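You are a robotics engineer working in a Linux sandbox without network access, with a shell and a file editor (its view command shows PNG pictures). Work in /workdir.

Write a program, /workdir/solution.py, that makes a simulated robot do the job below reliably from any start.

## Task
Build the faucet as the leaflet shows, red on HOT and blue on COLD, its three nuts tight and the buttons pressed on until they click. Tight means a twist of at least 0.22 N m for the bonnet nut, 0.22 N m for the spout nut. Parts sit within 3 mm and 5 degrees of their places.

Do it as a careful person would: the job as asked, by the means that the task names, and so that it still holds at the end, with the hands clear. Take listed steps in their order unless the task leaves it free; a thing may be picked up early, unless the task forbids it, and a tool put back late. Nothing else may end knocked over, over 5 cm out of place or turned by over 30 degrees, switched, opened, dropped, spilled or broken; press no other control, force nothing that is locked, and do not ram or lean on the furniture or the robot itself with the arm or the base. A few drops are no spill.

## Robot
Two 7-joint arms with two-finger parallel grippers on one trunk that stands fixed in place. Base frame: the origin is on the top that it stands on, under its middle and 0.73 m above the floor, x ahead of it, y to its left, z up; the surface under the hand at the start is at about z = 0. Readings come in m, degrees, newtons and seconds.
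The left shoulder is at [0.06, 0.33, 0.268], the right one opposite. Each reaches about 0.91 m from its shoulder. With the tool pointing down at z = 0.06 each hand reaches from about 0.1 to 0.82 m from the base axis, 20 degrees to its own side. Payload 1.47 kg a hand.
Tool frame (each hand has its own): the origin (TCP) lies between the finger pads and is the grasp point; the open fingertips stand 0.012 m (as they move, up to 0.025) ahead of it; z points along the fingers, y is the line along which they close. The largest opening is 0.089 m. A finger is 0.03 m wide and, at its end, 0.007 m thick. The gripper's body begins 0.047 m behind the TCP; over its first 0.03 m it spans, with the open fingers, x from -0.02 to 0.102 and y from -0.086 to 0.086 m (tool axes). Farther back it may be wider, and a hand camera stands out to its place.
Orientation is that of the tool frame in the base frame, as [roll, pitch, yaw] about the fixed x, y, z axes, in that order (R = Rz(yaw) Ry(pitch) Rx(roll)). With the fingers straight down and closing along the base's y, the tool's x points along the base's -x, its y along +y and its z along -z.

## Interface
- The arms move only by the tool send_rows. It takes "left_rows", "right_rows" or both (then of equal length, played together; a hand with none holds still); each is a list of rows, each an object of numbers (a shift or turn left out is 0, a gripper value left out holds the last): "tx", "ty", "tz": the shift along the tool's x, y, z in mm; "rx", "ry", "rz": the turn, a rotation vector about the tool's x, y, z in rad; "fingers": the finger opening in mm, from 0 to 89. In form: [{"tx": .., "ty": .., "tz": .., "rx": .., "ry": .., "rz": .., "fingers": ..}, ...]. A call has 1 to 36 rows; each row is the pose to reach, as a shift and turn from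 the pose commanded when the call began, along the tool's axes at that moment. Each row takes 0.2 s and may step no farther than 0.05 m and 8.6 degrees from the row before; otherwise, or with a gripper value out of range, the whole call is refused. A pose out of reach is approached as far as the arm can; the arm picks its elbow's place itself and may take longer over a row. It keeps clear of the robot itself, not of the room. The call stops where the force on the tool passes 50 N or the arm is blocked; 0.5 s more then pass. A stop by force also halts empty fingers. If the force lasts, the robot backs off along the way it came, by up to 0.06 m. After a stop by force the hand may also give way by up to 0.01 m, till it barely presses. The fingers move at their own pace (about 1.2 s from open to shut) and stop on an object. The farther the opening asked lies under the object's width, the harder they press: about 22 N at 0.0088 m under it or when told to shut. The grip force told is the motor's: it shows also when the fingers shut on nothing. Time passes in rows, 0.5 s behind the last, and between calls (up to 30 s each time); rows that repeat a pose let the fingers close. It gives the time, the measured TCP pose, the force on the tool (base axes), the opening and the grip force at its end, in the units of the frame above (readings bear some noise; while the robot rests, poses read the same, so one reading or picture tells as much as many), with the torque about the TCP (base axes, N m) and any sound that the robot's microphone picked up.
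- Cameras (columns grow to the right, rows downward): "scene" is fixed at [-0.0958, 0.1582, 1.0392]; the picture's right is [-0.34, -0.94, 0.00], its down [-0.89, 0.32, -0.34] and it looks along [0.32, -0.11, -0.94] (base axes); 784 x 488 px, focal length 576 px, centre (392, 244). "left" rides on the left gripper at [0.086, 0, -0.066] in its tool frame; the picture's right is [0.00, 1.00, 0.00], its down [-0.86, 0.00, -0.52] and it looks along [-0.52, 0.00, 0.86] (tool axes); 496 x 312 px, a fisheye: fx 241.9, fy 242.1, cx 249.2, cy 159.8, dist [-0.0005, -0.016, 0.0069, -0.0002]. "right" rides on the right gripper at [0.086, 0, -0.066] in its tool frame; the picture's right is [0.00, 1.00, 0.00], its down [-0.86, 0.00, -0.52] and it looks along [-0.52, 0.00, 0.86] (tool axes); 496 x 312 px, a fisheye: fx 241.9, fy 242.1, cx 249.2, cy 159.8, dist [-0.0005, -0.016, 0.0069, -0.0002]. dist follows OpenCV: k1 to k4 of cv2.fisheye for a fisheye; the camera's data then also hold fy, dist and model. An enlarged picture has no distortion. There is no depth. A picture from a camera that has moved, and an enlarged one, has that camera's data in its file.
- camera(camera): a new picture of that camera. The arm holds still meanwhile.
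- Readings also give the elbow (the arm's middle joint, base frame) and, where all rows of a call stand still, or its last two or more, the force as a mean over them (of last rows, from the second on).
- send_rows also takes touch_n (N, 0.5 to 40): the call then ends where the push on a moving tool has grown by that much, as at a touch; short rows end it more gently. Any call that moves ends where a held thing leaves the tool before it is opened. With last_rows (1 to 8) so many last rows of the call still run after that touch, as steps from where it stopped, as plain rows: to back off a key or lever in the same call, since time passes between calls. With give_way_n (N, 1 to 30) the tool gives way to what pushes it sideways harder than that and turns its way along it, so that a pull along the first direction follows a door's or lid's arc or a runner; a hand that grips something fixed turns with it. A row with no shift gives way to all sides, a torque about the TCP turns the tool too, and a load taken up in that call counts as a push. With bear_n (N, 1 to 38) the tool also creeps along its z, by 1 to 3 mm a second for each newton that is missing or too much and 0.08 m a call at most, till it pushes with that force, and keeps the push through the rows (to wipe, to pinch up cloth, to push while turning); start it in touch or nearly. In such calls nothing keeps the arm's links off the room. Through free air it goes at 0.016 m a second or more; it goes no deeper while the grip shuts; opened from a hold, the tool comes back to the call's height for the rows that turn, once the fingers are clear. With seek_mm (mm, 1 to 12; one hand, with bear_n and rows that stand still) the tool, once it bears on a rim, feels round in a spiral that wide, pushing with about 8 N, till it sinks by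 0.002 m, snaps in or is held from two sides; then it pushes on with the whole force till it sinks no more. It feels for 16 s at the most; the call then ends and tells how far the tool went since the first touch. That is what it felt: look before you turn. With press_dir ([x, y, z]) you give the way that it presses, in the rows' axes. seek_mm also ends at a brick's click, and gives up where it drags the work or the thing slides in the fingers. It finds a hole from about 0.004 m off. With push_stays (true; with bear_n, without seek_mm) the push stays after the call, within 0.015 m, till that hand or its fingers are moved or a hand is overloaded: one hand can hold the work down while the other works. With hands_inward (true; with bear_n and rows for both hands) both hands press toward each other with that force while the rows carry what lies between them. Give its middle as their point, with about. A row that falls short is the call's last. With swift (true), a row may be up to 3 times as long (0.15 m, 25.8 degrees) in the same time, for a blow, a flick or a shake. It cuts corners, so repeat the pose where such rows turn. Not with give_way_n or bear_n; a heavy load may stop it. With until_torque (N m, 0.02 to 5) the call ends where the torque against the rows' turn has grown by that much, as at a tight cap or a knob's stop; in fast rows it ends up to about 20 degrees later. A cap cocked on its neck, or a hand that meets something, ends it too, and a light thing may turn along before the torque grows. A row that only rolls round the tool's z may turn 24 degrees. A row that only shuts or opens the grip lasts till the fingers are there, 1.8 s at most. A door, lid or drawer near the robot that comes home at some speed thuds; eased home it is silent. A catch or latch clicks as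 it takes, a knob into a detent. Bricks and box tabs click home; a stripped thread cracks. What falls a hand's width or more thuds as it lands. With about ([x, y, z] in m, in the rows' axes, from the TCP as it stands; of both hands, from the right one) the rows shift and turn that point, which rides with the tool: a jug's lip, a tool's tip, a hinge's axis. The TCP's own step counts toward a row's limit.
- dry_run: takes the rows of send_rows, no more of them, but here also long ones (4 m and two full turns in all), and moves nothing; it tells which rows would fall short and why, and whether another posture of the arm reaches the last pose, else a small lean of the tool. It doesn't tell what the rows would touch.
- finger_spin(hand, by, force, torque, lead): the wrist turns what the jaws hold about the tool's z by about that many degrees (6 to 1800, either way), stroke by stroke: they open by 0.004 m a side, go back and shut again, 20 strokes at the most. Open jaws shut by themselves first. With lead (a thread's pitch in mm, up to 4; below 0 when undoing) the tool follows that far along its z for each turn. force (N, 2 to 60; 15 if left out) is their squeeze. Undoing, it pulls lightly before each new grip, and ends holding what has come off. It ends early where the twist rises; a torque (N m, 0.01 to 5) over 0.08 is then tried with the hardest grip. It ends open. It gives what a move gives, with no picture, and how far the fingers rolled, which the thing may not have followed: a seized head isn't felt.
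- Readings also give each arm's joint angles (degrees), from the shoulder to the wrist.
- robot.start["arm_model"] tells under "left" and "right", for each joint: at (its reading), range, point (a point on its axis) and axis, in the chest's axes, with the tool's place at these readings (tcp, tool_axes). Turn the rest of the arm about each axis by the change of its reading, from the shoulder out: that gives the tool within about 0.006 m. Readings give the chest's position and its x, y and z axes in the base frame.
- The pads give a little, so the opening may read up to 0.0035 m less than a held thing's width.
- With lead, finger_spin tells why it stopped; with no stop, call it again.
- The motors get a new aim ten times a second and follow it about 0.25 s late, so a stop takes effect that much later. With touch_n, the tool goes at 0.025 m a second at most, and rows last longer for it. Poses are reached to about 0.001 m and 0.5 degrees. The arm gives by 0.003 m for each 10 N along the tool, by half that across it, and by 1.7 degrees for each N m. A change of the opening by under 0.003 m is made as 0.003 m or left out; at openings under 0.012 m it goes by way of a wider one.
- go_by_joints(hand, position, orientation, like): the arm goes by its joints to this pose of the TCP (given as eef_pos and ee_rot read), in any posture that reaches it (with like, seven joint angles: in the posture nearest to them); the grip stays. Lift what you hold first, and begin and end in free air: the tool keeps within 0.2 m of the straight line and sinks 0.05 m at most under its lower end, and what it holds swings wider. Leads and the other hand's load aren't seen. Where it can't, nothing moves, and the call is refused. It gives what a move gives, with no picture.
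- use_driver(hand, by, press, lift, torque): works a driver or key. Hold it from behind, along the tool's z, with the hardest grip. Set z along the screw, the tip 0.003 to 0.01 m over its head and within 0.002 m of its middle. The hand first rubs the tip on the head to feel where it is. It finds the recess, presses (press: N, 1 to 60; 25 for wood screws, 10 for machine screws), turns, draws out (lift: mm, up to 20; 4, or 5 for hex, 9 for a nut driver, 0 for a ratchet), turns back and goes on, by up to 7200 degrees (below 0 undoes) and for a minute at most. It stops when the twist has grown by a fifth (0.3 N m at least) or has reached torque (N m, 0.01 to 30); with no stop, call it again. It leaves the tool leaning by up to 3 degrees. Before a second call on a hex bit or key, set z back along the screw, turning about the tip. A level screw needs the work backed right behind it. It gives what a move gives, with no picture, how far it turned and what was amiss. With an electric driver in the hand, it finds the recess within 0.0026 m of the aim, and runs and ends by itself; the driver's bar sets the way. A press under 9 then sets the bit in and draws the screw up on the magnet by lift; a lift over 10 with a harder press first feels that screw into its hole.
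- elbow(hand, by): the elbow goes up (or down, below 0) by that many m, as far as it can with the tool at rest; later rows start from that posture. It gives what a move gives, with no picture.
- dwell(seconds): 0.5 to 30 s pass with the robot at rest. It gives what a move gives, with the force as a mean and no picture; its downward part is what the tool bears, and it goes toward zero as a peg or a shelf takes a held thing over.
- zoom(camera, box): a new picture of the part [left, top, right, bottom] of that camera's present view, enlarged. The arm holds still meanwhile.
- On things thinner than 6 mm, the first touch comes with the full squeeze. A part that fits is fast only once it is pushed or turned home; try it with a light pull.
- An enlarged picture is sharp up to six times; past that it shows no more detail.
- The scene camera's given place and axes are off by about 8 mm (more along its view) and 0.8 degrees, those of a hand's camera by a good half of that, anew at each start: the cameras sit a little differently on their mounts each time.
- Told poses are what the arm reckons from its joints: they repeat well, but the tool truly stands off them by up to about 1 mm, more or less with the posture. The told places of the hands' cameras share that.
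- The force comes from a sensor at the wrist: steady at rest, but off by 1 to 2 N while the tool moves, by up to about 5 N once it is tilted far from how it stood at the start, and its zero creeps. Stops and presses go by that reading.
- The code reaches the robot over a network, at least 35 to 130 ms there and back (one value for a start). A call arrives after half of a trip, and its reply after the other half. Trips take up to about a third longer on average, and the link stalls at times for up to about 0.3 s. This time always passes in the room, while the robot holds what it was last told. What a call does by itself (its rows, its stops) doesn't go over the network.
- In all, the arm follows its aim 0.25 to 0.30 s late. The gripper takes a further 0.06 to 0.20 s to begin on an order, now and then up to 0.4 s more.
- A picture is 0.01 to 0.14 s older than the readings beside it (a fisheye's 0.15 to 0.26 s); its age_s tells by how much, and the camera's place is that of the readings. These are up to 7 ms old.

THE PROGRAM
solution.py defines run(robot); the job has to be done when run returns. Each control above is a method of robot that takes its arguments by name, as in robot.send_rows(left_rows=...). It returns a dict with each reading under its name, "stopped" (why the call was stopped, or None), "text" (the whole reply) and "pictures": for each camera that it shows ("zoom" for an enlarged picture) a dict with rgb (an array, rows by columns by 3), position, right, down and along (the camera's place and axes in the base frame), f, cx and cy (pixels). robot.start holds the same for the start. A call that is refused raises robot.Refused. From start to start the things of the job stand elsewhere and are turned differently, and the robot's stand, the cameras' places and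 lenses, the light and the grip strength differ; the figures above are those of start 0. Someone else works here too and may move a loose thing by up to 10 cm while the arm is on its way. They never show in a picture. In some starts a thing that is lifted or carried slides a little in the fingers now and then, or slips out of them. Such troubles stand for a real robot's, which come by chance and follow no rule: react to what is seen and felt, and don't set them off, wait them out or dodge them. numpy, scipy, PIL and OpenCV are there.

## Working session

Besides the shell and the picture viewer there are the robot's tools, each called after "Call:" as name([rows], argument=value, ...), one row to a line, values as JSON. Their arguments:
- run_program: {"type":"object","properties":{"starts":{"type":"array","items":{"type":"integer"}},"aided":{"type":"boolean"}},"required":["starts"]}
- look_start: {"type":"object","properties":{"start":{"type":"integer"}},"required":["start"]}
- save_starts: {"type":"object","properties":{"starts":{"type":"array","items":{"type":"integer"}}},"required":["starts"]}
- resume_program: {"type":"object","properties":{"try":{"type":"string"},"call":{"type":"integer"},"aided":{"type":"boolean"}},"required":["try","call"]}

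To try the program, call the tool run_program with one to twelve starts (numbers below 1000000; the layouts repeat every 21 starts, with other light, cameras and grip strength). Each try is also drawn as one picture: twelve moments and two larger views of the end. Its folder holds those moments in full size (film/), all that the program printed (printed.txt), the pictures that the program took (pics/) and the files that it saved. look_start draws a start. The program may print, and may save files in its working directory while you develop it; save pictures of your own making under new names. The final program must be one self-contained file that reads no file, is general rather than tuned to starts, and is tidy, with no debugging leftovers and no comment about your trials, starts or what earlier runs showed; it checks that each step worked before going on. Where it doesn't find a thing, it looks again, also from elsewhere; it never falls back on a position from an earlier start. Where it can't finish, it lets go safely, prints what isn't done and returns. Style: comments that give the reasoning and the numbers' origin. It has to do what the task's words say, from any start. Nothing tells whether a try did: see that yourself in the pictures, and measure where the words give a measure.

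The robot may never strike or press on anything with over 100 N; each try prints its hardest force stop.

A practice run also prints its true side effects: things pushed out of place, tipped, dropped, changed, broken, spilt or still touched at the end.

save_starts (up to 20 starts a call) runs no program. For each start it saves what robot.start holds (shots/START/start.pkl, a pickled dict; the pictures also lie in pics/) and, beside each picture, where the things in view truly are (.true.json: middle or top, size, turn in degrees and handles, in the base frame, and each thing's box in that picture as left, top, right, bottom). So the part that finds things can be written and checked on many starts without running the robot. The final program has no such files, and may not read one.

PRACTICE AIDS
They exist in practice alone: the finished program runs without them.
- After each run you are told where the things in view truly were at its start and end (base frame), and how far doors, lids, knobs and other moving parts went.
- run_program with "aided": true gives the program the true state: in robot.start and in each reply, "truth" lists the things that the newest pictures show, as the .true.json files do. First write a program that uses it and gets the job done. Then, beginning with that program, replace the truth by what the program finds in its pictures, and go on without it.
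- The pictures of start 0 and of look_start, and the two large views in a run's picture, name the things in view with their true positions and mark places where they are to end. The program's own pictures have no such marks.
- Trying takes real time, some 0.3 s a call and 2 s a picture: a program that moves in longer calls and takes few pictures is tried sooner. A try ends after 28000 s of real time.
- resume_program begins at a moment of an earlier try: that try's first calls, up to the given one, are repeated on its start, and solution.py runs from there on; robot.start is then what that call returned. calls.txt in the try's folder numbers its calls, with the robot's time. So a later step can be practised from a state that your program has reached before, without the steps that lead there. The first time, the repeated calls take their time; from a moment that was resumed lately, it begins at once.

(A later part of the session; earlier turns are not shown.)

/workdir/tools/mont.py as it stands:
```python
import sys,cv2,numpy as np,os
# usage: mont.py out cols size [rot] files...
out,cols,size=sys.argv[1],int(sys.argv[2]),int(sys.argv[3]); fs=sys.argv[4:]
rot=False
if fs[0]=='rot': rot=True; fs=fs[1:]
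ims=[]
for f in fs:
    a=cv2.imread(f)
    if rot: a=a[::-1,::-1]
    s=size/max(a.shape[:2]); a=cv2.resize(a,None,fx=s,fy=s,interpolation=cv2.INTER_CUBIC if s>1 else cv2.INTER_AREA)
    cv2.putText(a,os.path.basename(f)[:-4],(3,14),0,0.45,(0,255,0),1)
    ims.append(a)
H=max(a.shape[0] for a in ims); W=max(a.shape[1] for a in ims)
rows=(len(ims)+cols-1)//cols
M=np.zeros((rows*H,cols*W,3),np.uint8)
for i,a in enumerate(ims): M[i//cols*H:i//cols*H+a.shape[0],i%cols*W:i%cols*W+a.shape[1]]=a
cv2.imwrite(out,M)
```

View /workdir/v/a.png

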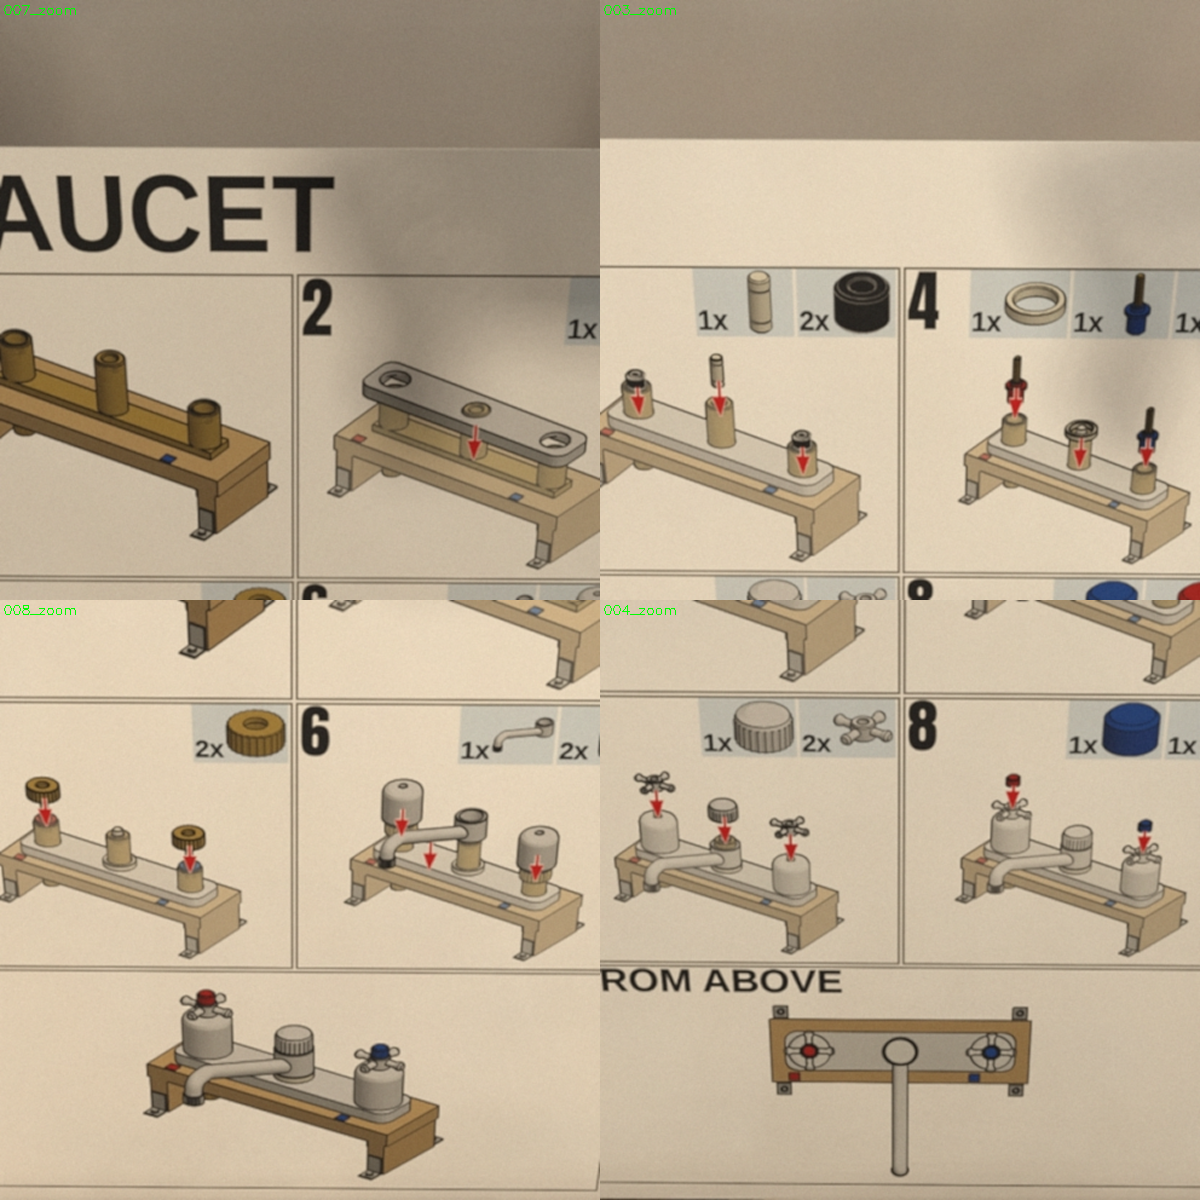

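View /workdir/v/b.png

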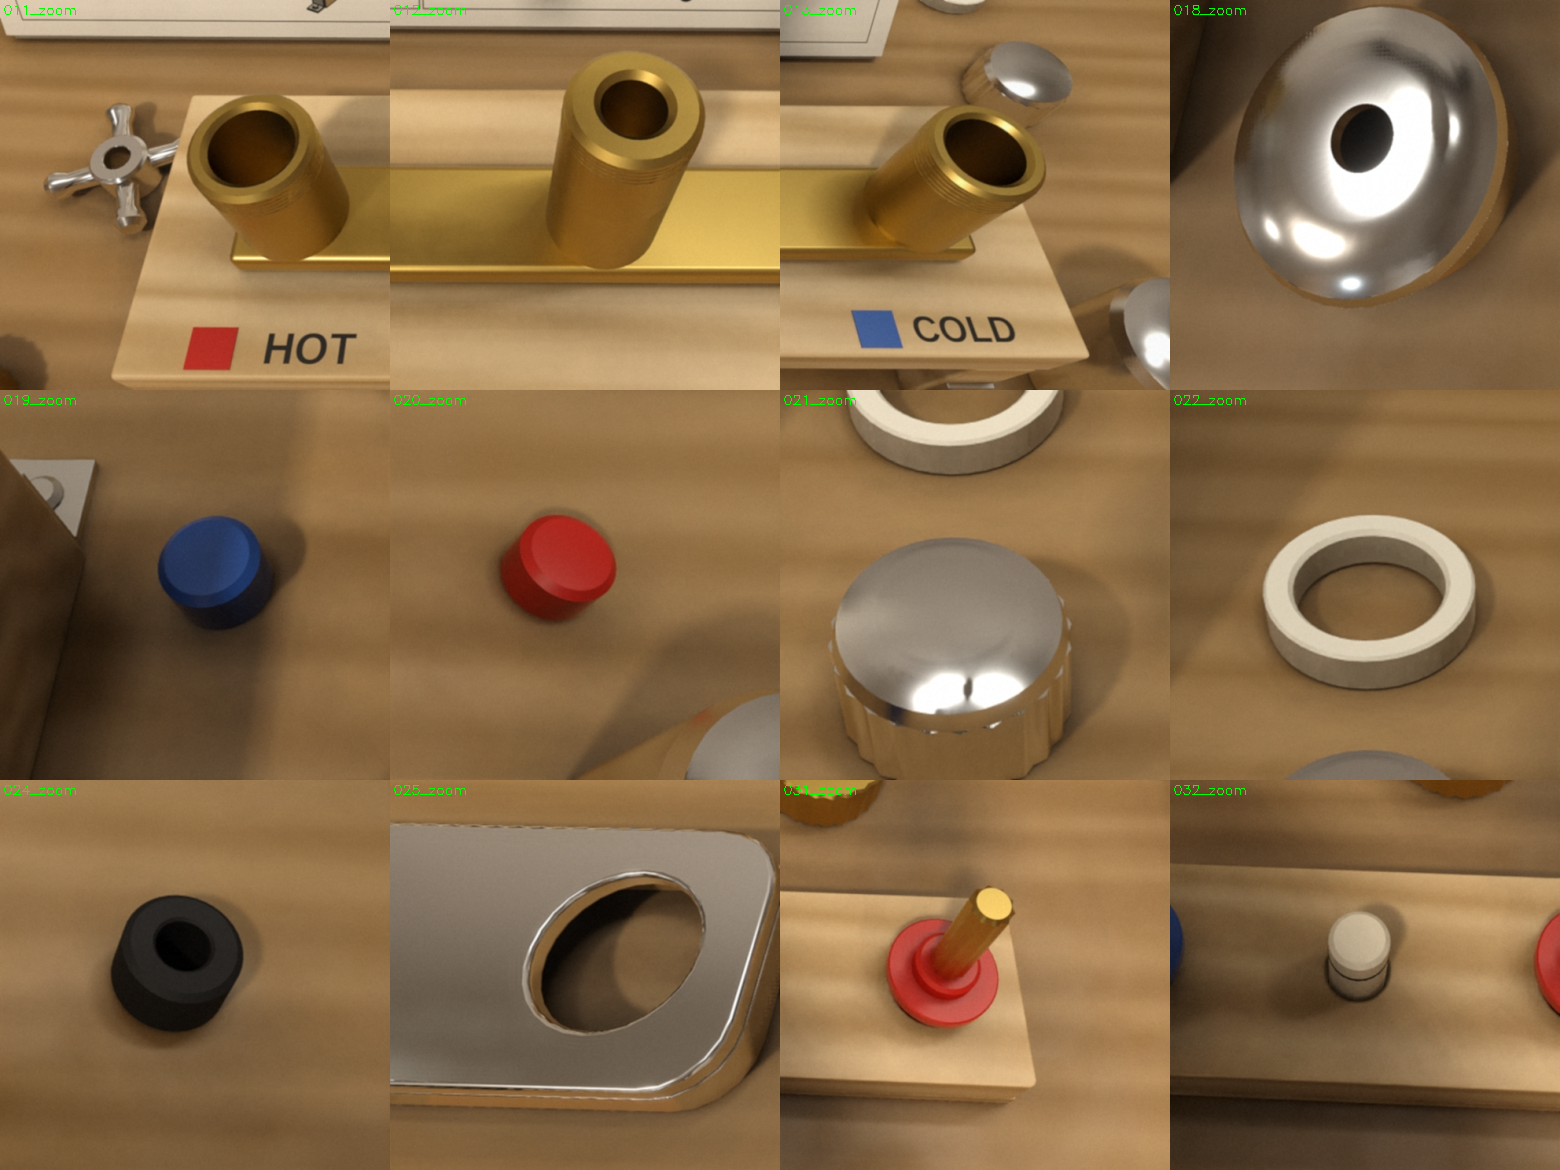

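View /workdir/v/c.png

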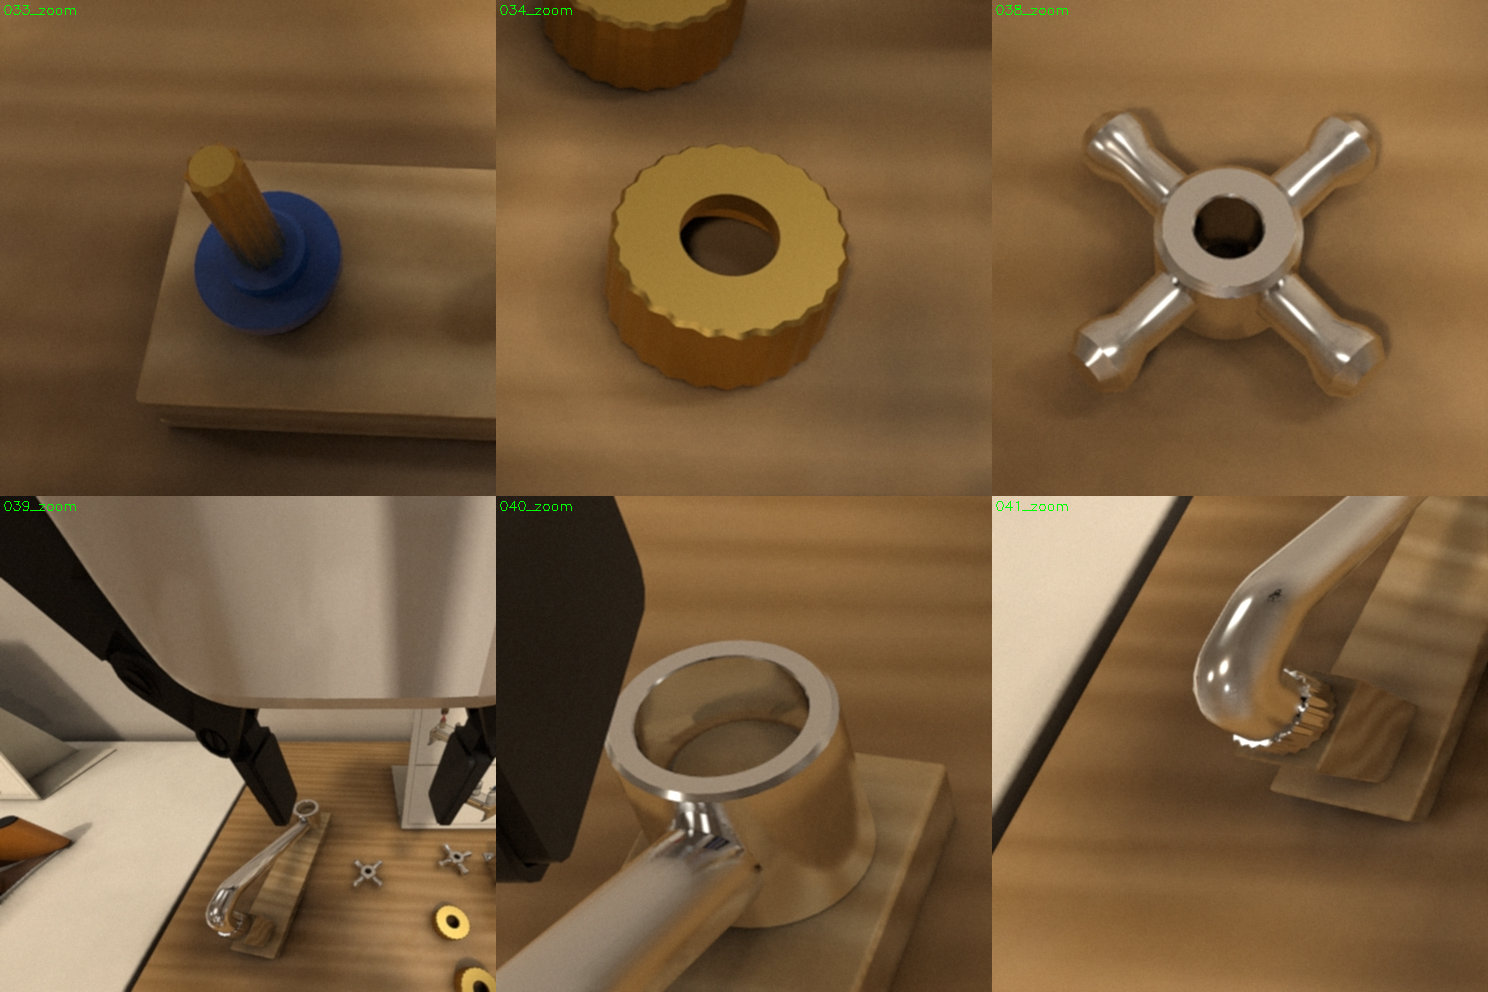

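```bash
cd /workdir; python3 -c "
import json,collections,numpy as np
D=collections.defaultdict(list)
for i in range(20):
    seen={}
    for c in ('scene','left','right'):
        t=json.load(open(f'shots/{i}/pics/000_{c}.true.json'))
        for k in t:
            if k not in ('time_s','things'): print(k,t[k])
        for x in t['things']:
            seen[(x['name'],tuple(x['centre']))]=x
    for (n,c),x in seen.items(): D[n].append((i,x))
for n,l in D.items():
    c=np.array([x['centre'] for i,x in l]); y=np.array([x['yaw'] for i,x in l]); s=np.array([x['size'] for i,x in l])
    print(n,len(l),c.min(0),c.max(0),'yaw',y.min(),y.max(),'size',s.min(0),s.max(0),set(k for i,x in l for k in x)-{'name','centre','size','yaw','tilt','foot_top_z','box'})
import pickle
for i in range(20):
    s=pickle.load(open(f'shots/{i}/start.pkl','rb'))
    print(i,s['left_eef_pos'],s['right_eef_pos'],s['chest position'],s['pictures']['scene']['position'],s['pictures']['scene']['f'],s['pictures']['left']['f'],s['pictures']['right']['f'], s['left_joint angles'][6], s['right_joint angles'][6])
"
```

```text
cover plate 20 [ 0.157 -0.184  0.007] [0.251 0.063 0.007] yaw -119.0 -69.0 size [0.258 0.054 0.014] [0.258 0.054 0.014] set()
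valve seal 40 [ 0.056 -0.393  0.007] [ 0.356 -0.081  0.007] yaw -128.0 -57.0 size [0.019 0.019 0.014] [0.019 0.019 0.014] set()
hot cartridge 20 [0.044 0.008 0.037] [0.257 0.249 0.037] yaw -120.0 -56.0 size [0.026 0.026 0.064] [0.026 0.026 0.064] set()
valve shroud 40 [ 0.119 -0.438  0.025] [ 0.44  -0.119  0.025] yaw -124.0 -58.0 size [0.048 0.048 0.05 ] [0.048 0.048 0.05 ] set()
cross handle 40 [0.274 0.059 0.008] [0.5   0.307 0.008] yaw -106.0 -10.0 size [0.056 0.056 0.016] [0.056 0.056 0.016] set()
cold cartridge 20 [0.077 0.104 0.037] [0.244 0.348 0.037] yaw -120.0 -56.0 size [0.026 0.026 0.064] [0.026 0.026 0.064] set()
spray diverter 20 [0.066 0.056 0.022] [0.251 0.298 0.022] yaw -120.0 -56.0 size [0.012 0.012 0.034] [0.012 0.012 0.034] set()
bearing ring 20 [ 0.38  -0.428  0.004] [ 0.581 -0.201  0.004] yaw -122.0 -58.0 size [0.04  0.04  0.008] [0.04  0.04  0.008] set()
swivel spout 20 [0.22  0.246 0.056] [0.427 0.459 0.056] yaw -108.0 -63.0 size [0.039 0.205 0.083] [0.039 0.205 0.083] set()
bonnet nut 40 [0.198 0.05  0.009] [0.325 0.347 0.009] yaw -121.0 -62.0 size [0.039 0.039 0.017] [0.039 0.039 0.017] set()
hot button 20 [ 0.277 -0.427  0.006] [ 0.516 -0.194  0.006] yaw -124.0 -65.0 size [0.017 0.017 0.012] [0.017 0.017 0.012] set()
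cold button 20 [ 0.283 -0.333  0.006] [ 0.531 -0.101  0.006] yaw -126.0 -57.0 size [0.017 0.017 0.012] [0.017 0.017 0.012] set()
0 [0.3474, 0.1809, 0.3972] [0.3678, -0.1341, 0.3127] [0.0, -0.0002, 0.2681] [-0.0958  0.1582  1.0392] 576.5 241.9 241.9 -136.2 -139.6
1 [0.3973, 0.3144, 0.2947] [0.4625, -0.0177, 0.324] [-0.0, 0.0001, 0.268] [-0.0275  0.0134  1.0898] 666.6 241.9 241.9 -149.0 -141.2
2 [0.3518, 0.1716, 0.3501] [0.4143, -0.2071, 0.3009] [0.0002, -0.0001, 0.2679] [-0.0265  0.2264  1.0482] 599.1 241.9 241.9 -138.3 -138.1
3 [0.369, 0.1295, 0.316] [0.3681, -0.1339, 0.3192] [0.0001, -0.0002, 0.2682] [-0.0927  0.0041  0.7784] 383.1 241.9 241.9 -137.4 -138.6
4 [0.4121, 0.2723, 0.2999] [0.3829, -0.0803, 0.3794] [0.0001, -0.0, 0.2681] [-0.0938 -0.0861  1.0167] 573.9 241.9 241.9 -155.8 -141.6
5 [0.3335, 0.2057, 0.3739] [0.3825, -0.0801, 0.3145] [0.0001, 0.0, 0.2679] [ 0.0796 -0.7661  0.5288] 556.8 241.9 241.9 -136.0 -141.2
6 [0.4252, 0.1839, 0.297] [0.358, -0.1591, 0.3329] [0.0, -0.0001, 0.2679] [-0.1021  0.1516  1.0795] 643.3 241.9 241.9 -154.0 -139.1
7 [0.3558, 0.163, 0.3513] [0.433, -0.2493, 0.386] [0.0, 0.0, 0.2679] [-0.109  -0.4773  0.9272] 670.4 241.9 241.9 -138.5 -138.6
8 [0.3489, 0.1786, 0.4012] [0.3799, -0.099, 0.3763] [-0.0, -0.0001, 0.268] [ 0.0442 -0.0067  1.0662] 579.2 241.9 241.9 -138.5 -141.7
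9 [0.3877, 0.2531, 0.3828] [0.3798, -0.0951, 0.381] [0.0, -0.0001, 0.2678] [-0.0957 -0.0011  0.7758] 363.5 241.9 241.9 -139.4 -142.1
10 [0.4099, 0.2709, 0.3878] [0.4603, -0.0474, 0.3571] [-0.0001, -0.0001, 0.2681] [-0.0911 -0.1028  1.0879] 618.3 241.9 241.9 -145.5 -144.4
11 [0.4428, 0.23, 0.3038] [0.3459, -0.1849, 0.3607] [-0.0, 0.0001, 0.2679] [-0.0087 -0.1805  1.0978] 629.4 241.9 241.9 -148.8 -138.3
12 [0.4627, 0.0053, 0.3635] [0.3496, -0.3033, 0.4013] [0.0001, 0.0001, 0.268] [0.0834 0.7945 0.5011] 670.4 241.9 241.9 -140.2 -139.5
13 [0.3752, 0.1121, 0.3506] [0.3603, -0.153, 0.3371] [0.0001, 0.0001, 0.2679] [ 0.0809 -0.9177  0.4347] 670.4 241.9 241.9 -141.3 -139.2
14 [0.368, 0.28, 0.3987] [0.463, 0.0025, 0.3057] [0.0, 0.0001, 0.268] [0.0142 0.0601 1.1302] 661.3 241.9 241.9 -139.5 -139.2
15 [0.3746, 0.1143, 0.3304] [0.3963, -0.2387, 0.3342] [0.0001, -0.0001, 0.2679] [-0.1058 -0.1156  1.0521] 670.4 241.9 241.9 -141.2 -138.9
16 [0.3709, 0.126, 0.3155] [0.3445, -0.1861, 0.3846] [-0.0002, -0.0001, 0.268] [-0.0922  0.0029  0.7789] 396.8 241.9 241.9 -144.9 -138.3
17 [0.3538, 0.1677, 0.3227] [0.4254, -0.1822, 0.2991] [-0.0001, -0.0001, 0.268] [ 0.0384 -0.1079  1.0695] 600.1 241.9 241.9 -137.9 -139.4
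18 [0.387, 0.2538, 0.3503] [0.3713, -0.1244, 0.3489] [0.0001, 0.0001, 0.268] [0.03   0.0283 1.1152] 507.3 241.9 241.9 -134.0 -139.6
19 [0.3847, 0.2572, 0.3018] [0.38, -0.0952, 0.3144] [0.0, -0.0, 0.2681] [-0.0144  0.2183  1.1327] 555.2 241.9 241.9 -133.7 -141.0
```

View /workdir/runs/004_start0/film.png

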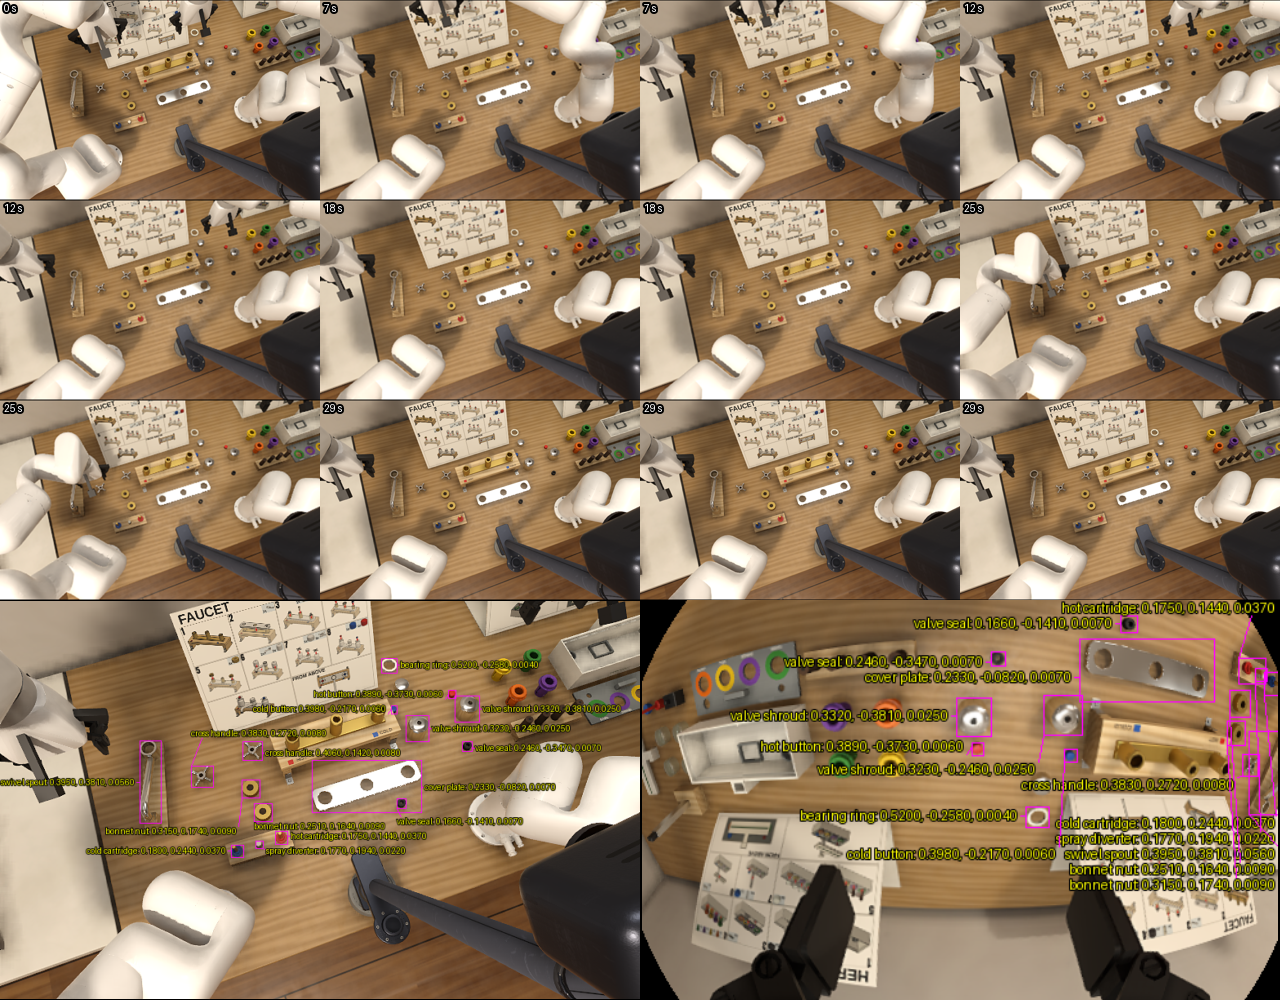

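```bash
cd /workdir; python3 -c "
import pickle,cv2,numpy as np
ims=[]
for i in range(4,20):
    s=pickle.load(open(f'shots/{i}/start.pkl','rb'))
    a=cv2.resize(s['pictures']['scene']['rgb'][:,:,::-1],(490,305),interpolation=cv2.INTER_AREA)
    cv2.putText(a,str(i),(3,20),0,0.7,(0,255,0),2)
    ims.append(a)
cv2.imwrite('v/a.png',np.vstack([np.hstack(ims[4*k:4*k+4]) for k in range(4)]))
"
```

```text
(no output)
```

View /workdir/v/a.png

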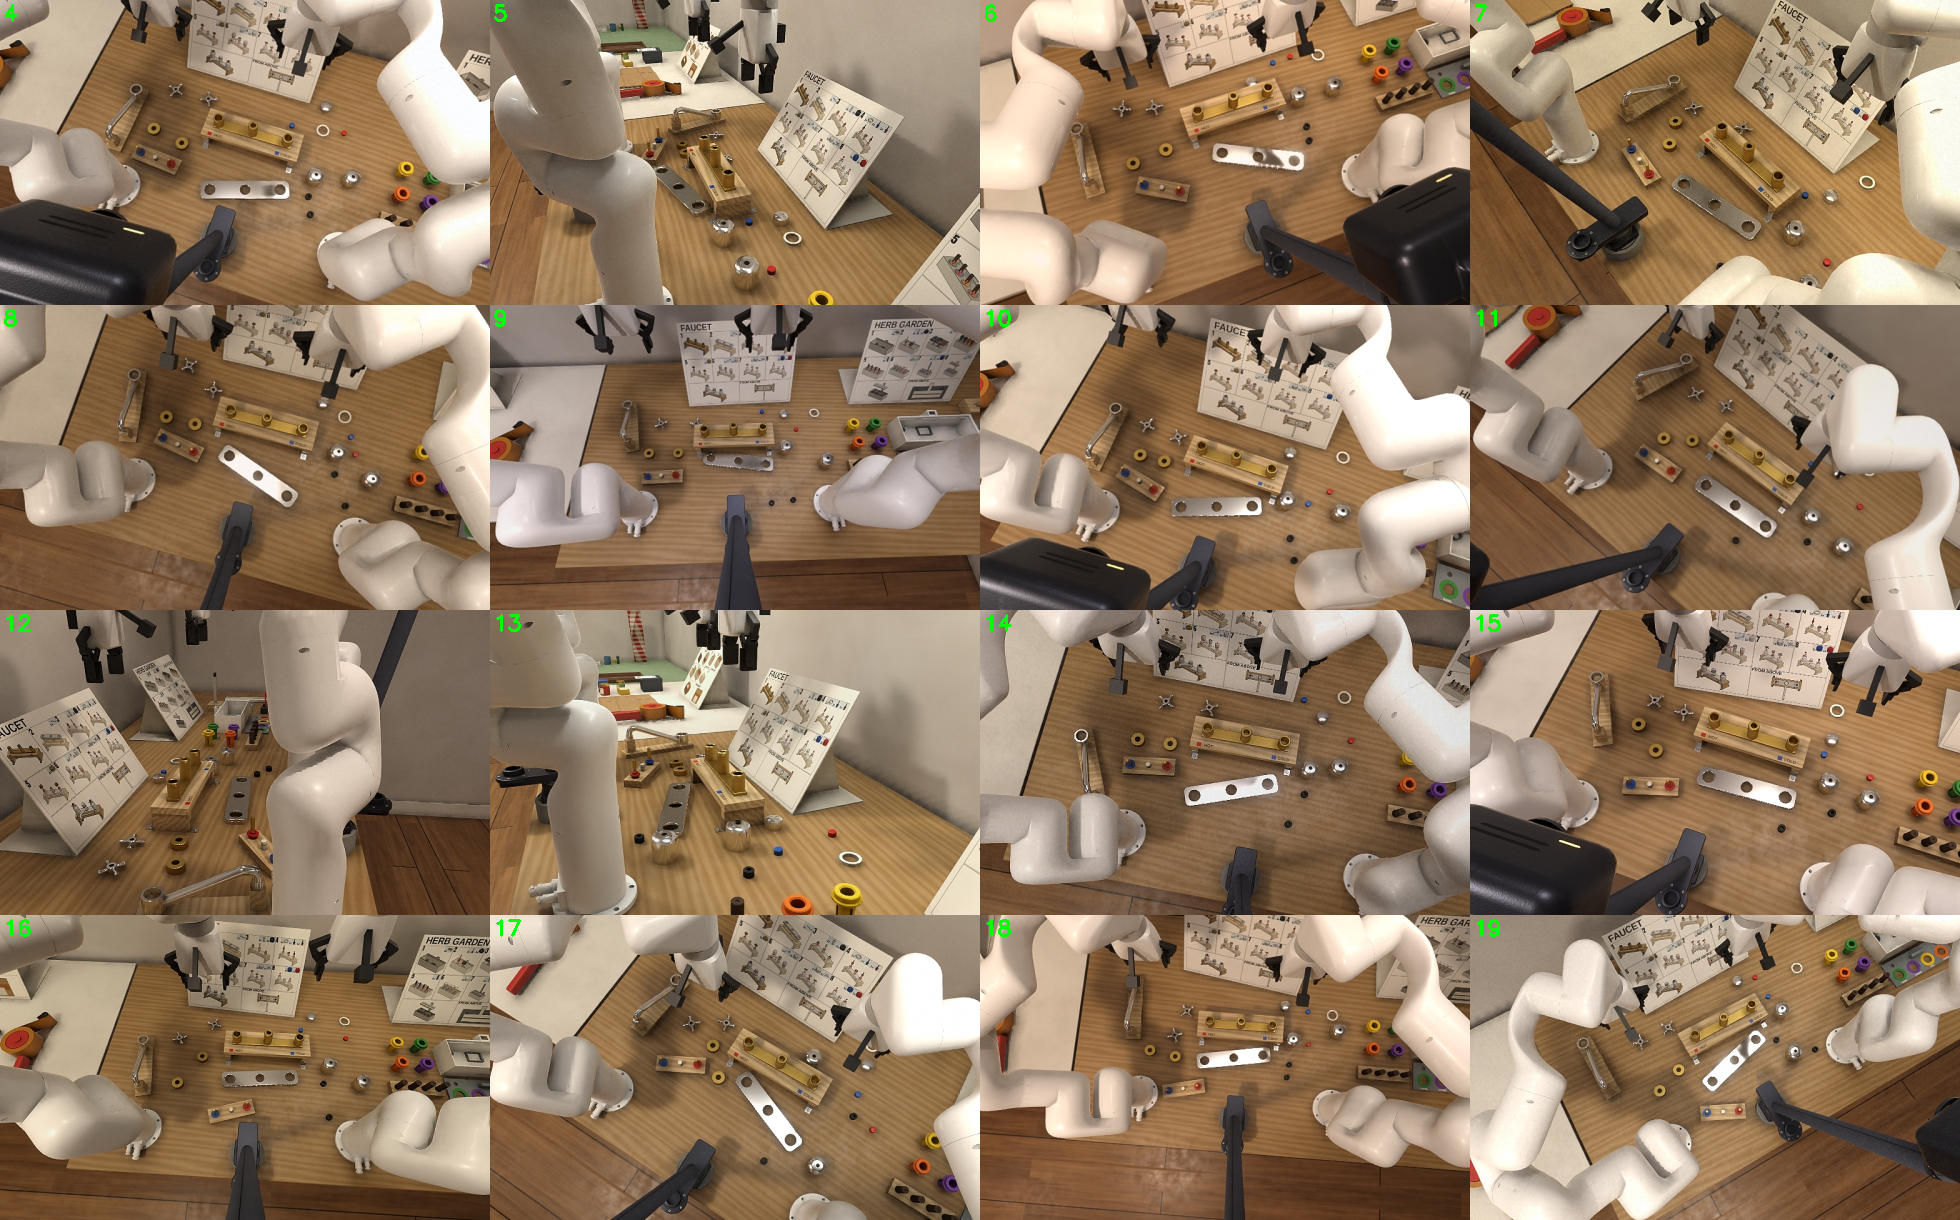

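```bash
cd /workdir
cat > tools/devlib.py <<'EOF'
import numpy as np, cv2, pickle
from scipy.spatial.transform import Rotation as Rot
S={}; LOG=[]
def pose(h):
    r=S['r']; return np.array(r[h+'_eef_pos']), Rot.from_euler('xyz',r[h+'_ee_rot'],degrees=True)
def down(yaw,pitch=0): return Rot.from_euler('z',yaw,degrees=True)*Rot.from_euler('x',180,degrees=True)*Rot.from_euler('y',pitch,degrees=True)
def move(h,p,R=None,fingers=None,q=False,hold=0,**kw):
    robot=S['robot']
    p0,R0=pose(h)
    R=R0 if R is None else R
    d=R0.inv().apply(np.array(p)-p0); w=(R0.inv()*R).as_rotvec()
    n=int(max(1,np.ceil(np.linalg.norm(d)/0.04),np.ceil(np.degrees(np.linalg.norm(w))/8)))
    rows=[dict(zip(['tx','ty','tz','rx','ry','rz'],map(float,np.r_[d*1000,w]*min(i+1,n)/n))) for i in range(n+hold)]
    if fingers is not None:
        for x in rows: x['fingers']=fingers
    S['r']=robot.send_rows(**{h+'_rows':rows},**kw)
    p1,R1=pose(h)
    if not q: print(h,np.round(p,4),'err',np.round((p1-p)*1000,1),np.round(np.degrees((R1*R.inv()).as_rotvec()),2),S['r'][h+'_joint angles'],S['r']['stopped'])
    return S['r']
def zoom_at(h,P,half,tag=''):
    robot=S['robot']
    p,R=pose(h)
    c=p+R.apply([0.086,0,-0.066]); M=R.apply([[0,1,0],[-0.857,0,-0.516],[-0.516,0,0.857]])
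    q=M@(np.array(P)-c); th=np.arctan2(np.hypot(q[0],q[1]),q[2]); u=q[:2]/np.hypot(q[0],q[1])*th*242+[249,160]
    hp=max(half/np.linalg.norm(q)*242,30)
    box=[max(0,u[0]-hp),max(0,u[1]-hp),min(496,u[0]+hp),min(312,u[1]+hp)]
    return zoom(h,box,tag,P)
def zoom(h,box,tag='',P=None):
    z=S['robot'].zoom(camera=h,box=[int(b) for b in box])
    LOG.append(dict(h=h,tag=tag,P=P,pic=z['pictures']['zoom'],r={k:v for k,v in S['r'].items() if k not in('pictures',)}))
    return z['pictures']['zoom']
def snap(h,tag=''):
    z=S['robot'].camera(camera=h)
    LOG.append(dict(h=h,tag=tag,P=None,pic=z['pictures'][h],r={k:v for k,v in S['r'].items() if k not in('pictures',)}))
def save(): pickle.dump(LOG,open('log.pkl','wb'))
EOF
cat tools/devlib.py > solution.py; cat >> solution.py <<'EOF'
def run(robot):
    S['r']=robot.start; S['robot']=robot
    posts=[[0.355,0.062,0.105],[0.355,-0.04,0.12],[0.355,-0.142,0.105]]
    move('left',[0.3,0.4,0.35])
    for h,sg in (('right',-1),('left',1)):
        move(h,[0.35,-0.04,0.3],down(180))
        for yaw in (0,45,90,135,180):
            for z in (0.19,0.26):
                for k in range(2): move(h,[0.355,-0.04,z],down(180+sg*yaw))
                zoom_at(h,posts[1],0.025,'post1')
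                if z>0.2:
                    if yaw in (0,180):
                        zoom_at(h,posts[0],0.025,'post0');zoom_at(h,posts[2],0.025,'post2')
        move(h,[0.355,-0.04,0.26],down(180+sg*90))
        for k in (0,2):
            for yaw in (90,0):
                for j in range(2): move(h,[posts[k][0],posts[k][1],0.18],down(180+sg*yaw))
                zoom_at(h,posts[k],0.025,f'post{k}')
        p,R=pose(h)
        for d in (0.0002,0.0005,0.001,0.002,0.001,0.0005,0,-0.0005):
            move(h,p+[d,d,0],R)
        move(h,[0.3,0.4*sg,0.35],down(180))
    # look at the other gripper
    move('left',[0.33,0.15,0.25],down(180))
    move('right',[0.33,-0.22,0.30],down(180))
    move('right',[0.33,-0.22,0.30],down(270,0)*Rot.from_euler('y',0,degrees=True)) if 0 else None
    save()
EOF
```

```text
(no output)
```

Call:
run_program(starts=[0])

```text
start 0: the program ran to its end; ended at 116 s after 117 calls; force stops 0; side effects: none; picture: runs/005_start0/film.png
truly, at the start (base frame, m): cover plate middle [0.233, -0.082, 0.007], turned -91.0 degrees; valve seal middle [0.166, -0.141, 0.007], turned -103.0 degrees; hot cartridge middle [0.175, 0.144, 0.037], turned -93.0 degrees; valve shroud middle [0.323, -0.246, 0.025], turned -92.0 degrees; cross handle middle [0.406, 0.142, 0.008], turned -70.0 degrees; valve seal middle [0.246, -0.347, 0.007], turned -120.0 degrees; cold cartridge middle [0.18, 0.244, 0.037], turned -93.0 degrees; valve shroud middle [0.332, -0.381, 0.025], turned -93.0 degrees; cross handle middle [0.383, 0.272, 0.008], turned -47.0 degrees; spray diverter middle [0.177, 0.194, 0.022], turned -93.0 degrees; bearing ring middle [0.52, -0.258, 0.004], turned -72.0 degrees; swivel spout middle [0.395, 0.381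, 0.056], turned -101.0 degrees; bonnet nut middle [0.251, 0.164, 0.009], turned -97.0 degrees; hot button middle [0.389, -0.373, 0.006], turned -124.0 degrees; bonnet nut middle [0.315, 0.174, 0.009], turned -68.0 degrees; cold button middle [0.398, -0.217, 0.006], turned -121.0 degrees
truly, at the end (base frame, m): cover plate middle [0.233, -0.082, 0.007], turned -91.0 degrees; valve seal middle [0.166, -0.141, 0.007], turned -103.0 degrees; hot cartridge middle [0.175, 0.144, 0.037], turned -93.0 degrees; valve shroud middle [0.323, -0.246, 0.025], turned -92.0 degrees; cross handle middle [0.406, 0.142, 0.008], turned -70.0 degrees; valve seal middle [0.246, -0.347, 0.007], turned -120.0 degrees; cold cartridge middle [0.18, 0.244, 0.037], turned -93.0 degrees; valve shroud middle [0.332, -0.381, 0.025], turned -93.0 degrees; cross handle middle [0.383, 0.272, 0.008], turned -47.0 degrees; spray diverter middle [0.177, 0.194, 0.022], turned -93.0 degrees; bearing ring middle [0.52, -0.258, 0.004], turned -72.0 degrees; swivel spout middle [0.395, 0.381, 0.056], turned -101.0 degrees; bonnet nut middle [0.251, 0.164, 0.009], turned -97.0 degrees; hot button middle [0.389, -0.373, 0.006], turned -124.0 degrees; bonnet nut middle [0.315, 0.174, 0.009], turned -68.0 degrees; cold button middle [0.398, -0.217, 0.006], turned -121.0 degrees
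-0.04   0.26 ] err [-0.3  0.2  0. ] [-0.1  0.  -0.1] [64.8, -0.6, -13.3, 112.3, -0.1, 68.2, 51.4] None
left [ 0.355 -0.04   0.26 ] err [-0.4  0.2 -0.4] [-0.1  0.  -0.1] [64.9, -0.5, -13.3, 112.3, -0.1, 68.2, 51.4] None
left [ 0.355 -0.04   0.26 ] err [0.3 0.1 0.1] [-0.1 -0.   0.1] [62.3, -0.5, -10.9, 112.2, 0.0, 68.2, -38.4] None
left [0.355 0.062 0.18 ] err [-0.2  0.7  0.3] [ 0.3 -0.2  0.3] [57.0, -10.5, -14.2, 136.2, -3.5, 54.2, -44.6] None
left [0.355 0.062 0.18 ] err [ 0.4 -0.9  0.5] [-0.2  0.  -0.3] [57.1, -10.4, -14.4, 136.1, -3.0, 53.9, -45.6] None
left [0.355 0.062 0.18 ] err [-0.6  0.6 -0.4] [-0.1  0.1  0.1] [67.2, -11.3, -24.2, 136.4, -5.5, 54.1, -133.3] None
left [0.355 0.062 0.18 ] err [ 0.1  0.2 -0.5] [0.3 0.  0.3] [67.1, -10.9, -24.0, 136.0, -5.8, 54.4, -132.8] None
left [ 0.355 -0.142  0.18 ] err [-0.7 -0.5  1.2] [ 0.   0.1 -0.1] [76.3, 20.0, -20.9, 100.3, 8.1, 61.2, -37.5] None
left [ 0.355 -0.142  0.18 ] err [-0.2  0.5  0.3] [ 0.   0.1 -0.1] [76.2, 19.9, -20.9, 100.6, 8.0, 61.0, -37.6] None
left [ 0.355 -0.142  0.18 ] err [0.6 0.1 0.3] [-0.1 -0.2 -0.1] [65.4, 18.9, -8.4, 100.8, 3.0, 60.2, -124.1] None
left [ 0.355 -0.142  0.18 ] err [-0.4  0.3  0. ] [-0.1 -0.2 -0. ] [65.5, 18.8, -8.4, 101.0, 3.0, 60.2, -123.9] None
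left [ 0.3548 -0.1415  0.18  ] err [-0.2 -0.2  0. ] [0. 0. 0.] [65.5, 18.8, -8.4, 101.0, 3.0, 60.2, -123.9] None
left [ 0.3551 -0.1412  0.18  ] err [ 0.5 -0.7 -0.2] [0. 0. 0.] [65.4, 19.0, -8.4, 100.8, 3.0, 60.2, -124.0] None
left [ 0.3556 -0.1407  0.18  ] err [-0.5  0.2 -0.1] [0. 0. 0.] [65.4, 18.7, -8.4, 101.2, 2.9, 60.1, -124.1] None
left [ 0.3566 -0.1397  0.18  ] err [ 0.5  0.1 -0.2] [0. 0. 0.] [65.2, 18.8, -8.4, 101.2, 3.0, 60.1, -124.3] None
left [ 0.3556 -0.1407  0.18  ] err [-0.1  0.5 -0.6] [0. 0. 0.] [65.3, 18.7, -8.4, 101.3, 2.9, 60.1, -124.1] None
left [ 0.3551 -0.1412  0.18  ] err [-0.2 -0.2  0.3] [0. 0. 0.] [65.3, 18.8, -8.3, 101.0, 2.9, 60.3, -124.0] None
left [ 0.3546 -0.1417  0.18  ] err [ 0.  -0.5  0.7] [0. 0. 0.] [65.4, 18.9, -8.3, 100.9, 2.9, 60.3, -123.9] None
left [ 0.3541 -0.1422  0.18  ] err [-0.6  0.3 -0.5] [0. 0. 0.] [65.4, 18.8, -8.2, 101.2, 2.9, 60.1, -123.8] None
left [0.3  0.4  0.35] err [ 0.7 -0.4  1. ] [-0.3  0.1 -0.1] [42.1, -57.4, -30.7, 131.2, -25.7, 101.0, -161.0] None
left [0.33 0.15 0.25] err [ 0.1  0.5 -1.9] [0.7 0.1 0.1] [56.2, -30.9, -18.9, 140.4, -10.7, 70.0, -136.3] None
right [ 0.33 -0.22  0.3 ] err [ 1.3  0.4 -0.2] [-0.2  0.   0. ] [50.3, -39.9, -20.5, 137.1, -13.2, 81.4, -143.6] None
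```

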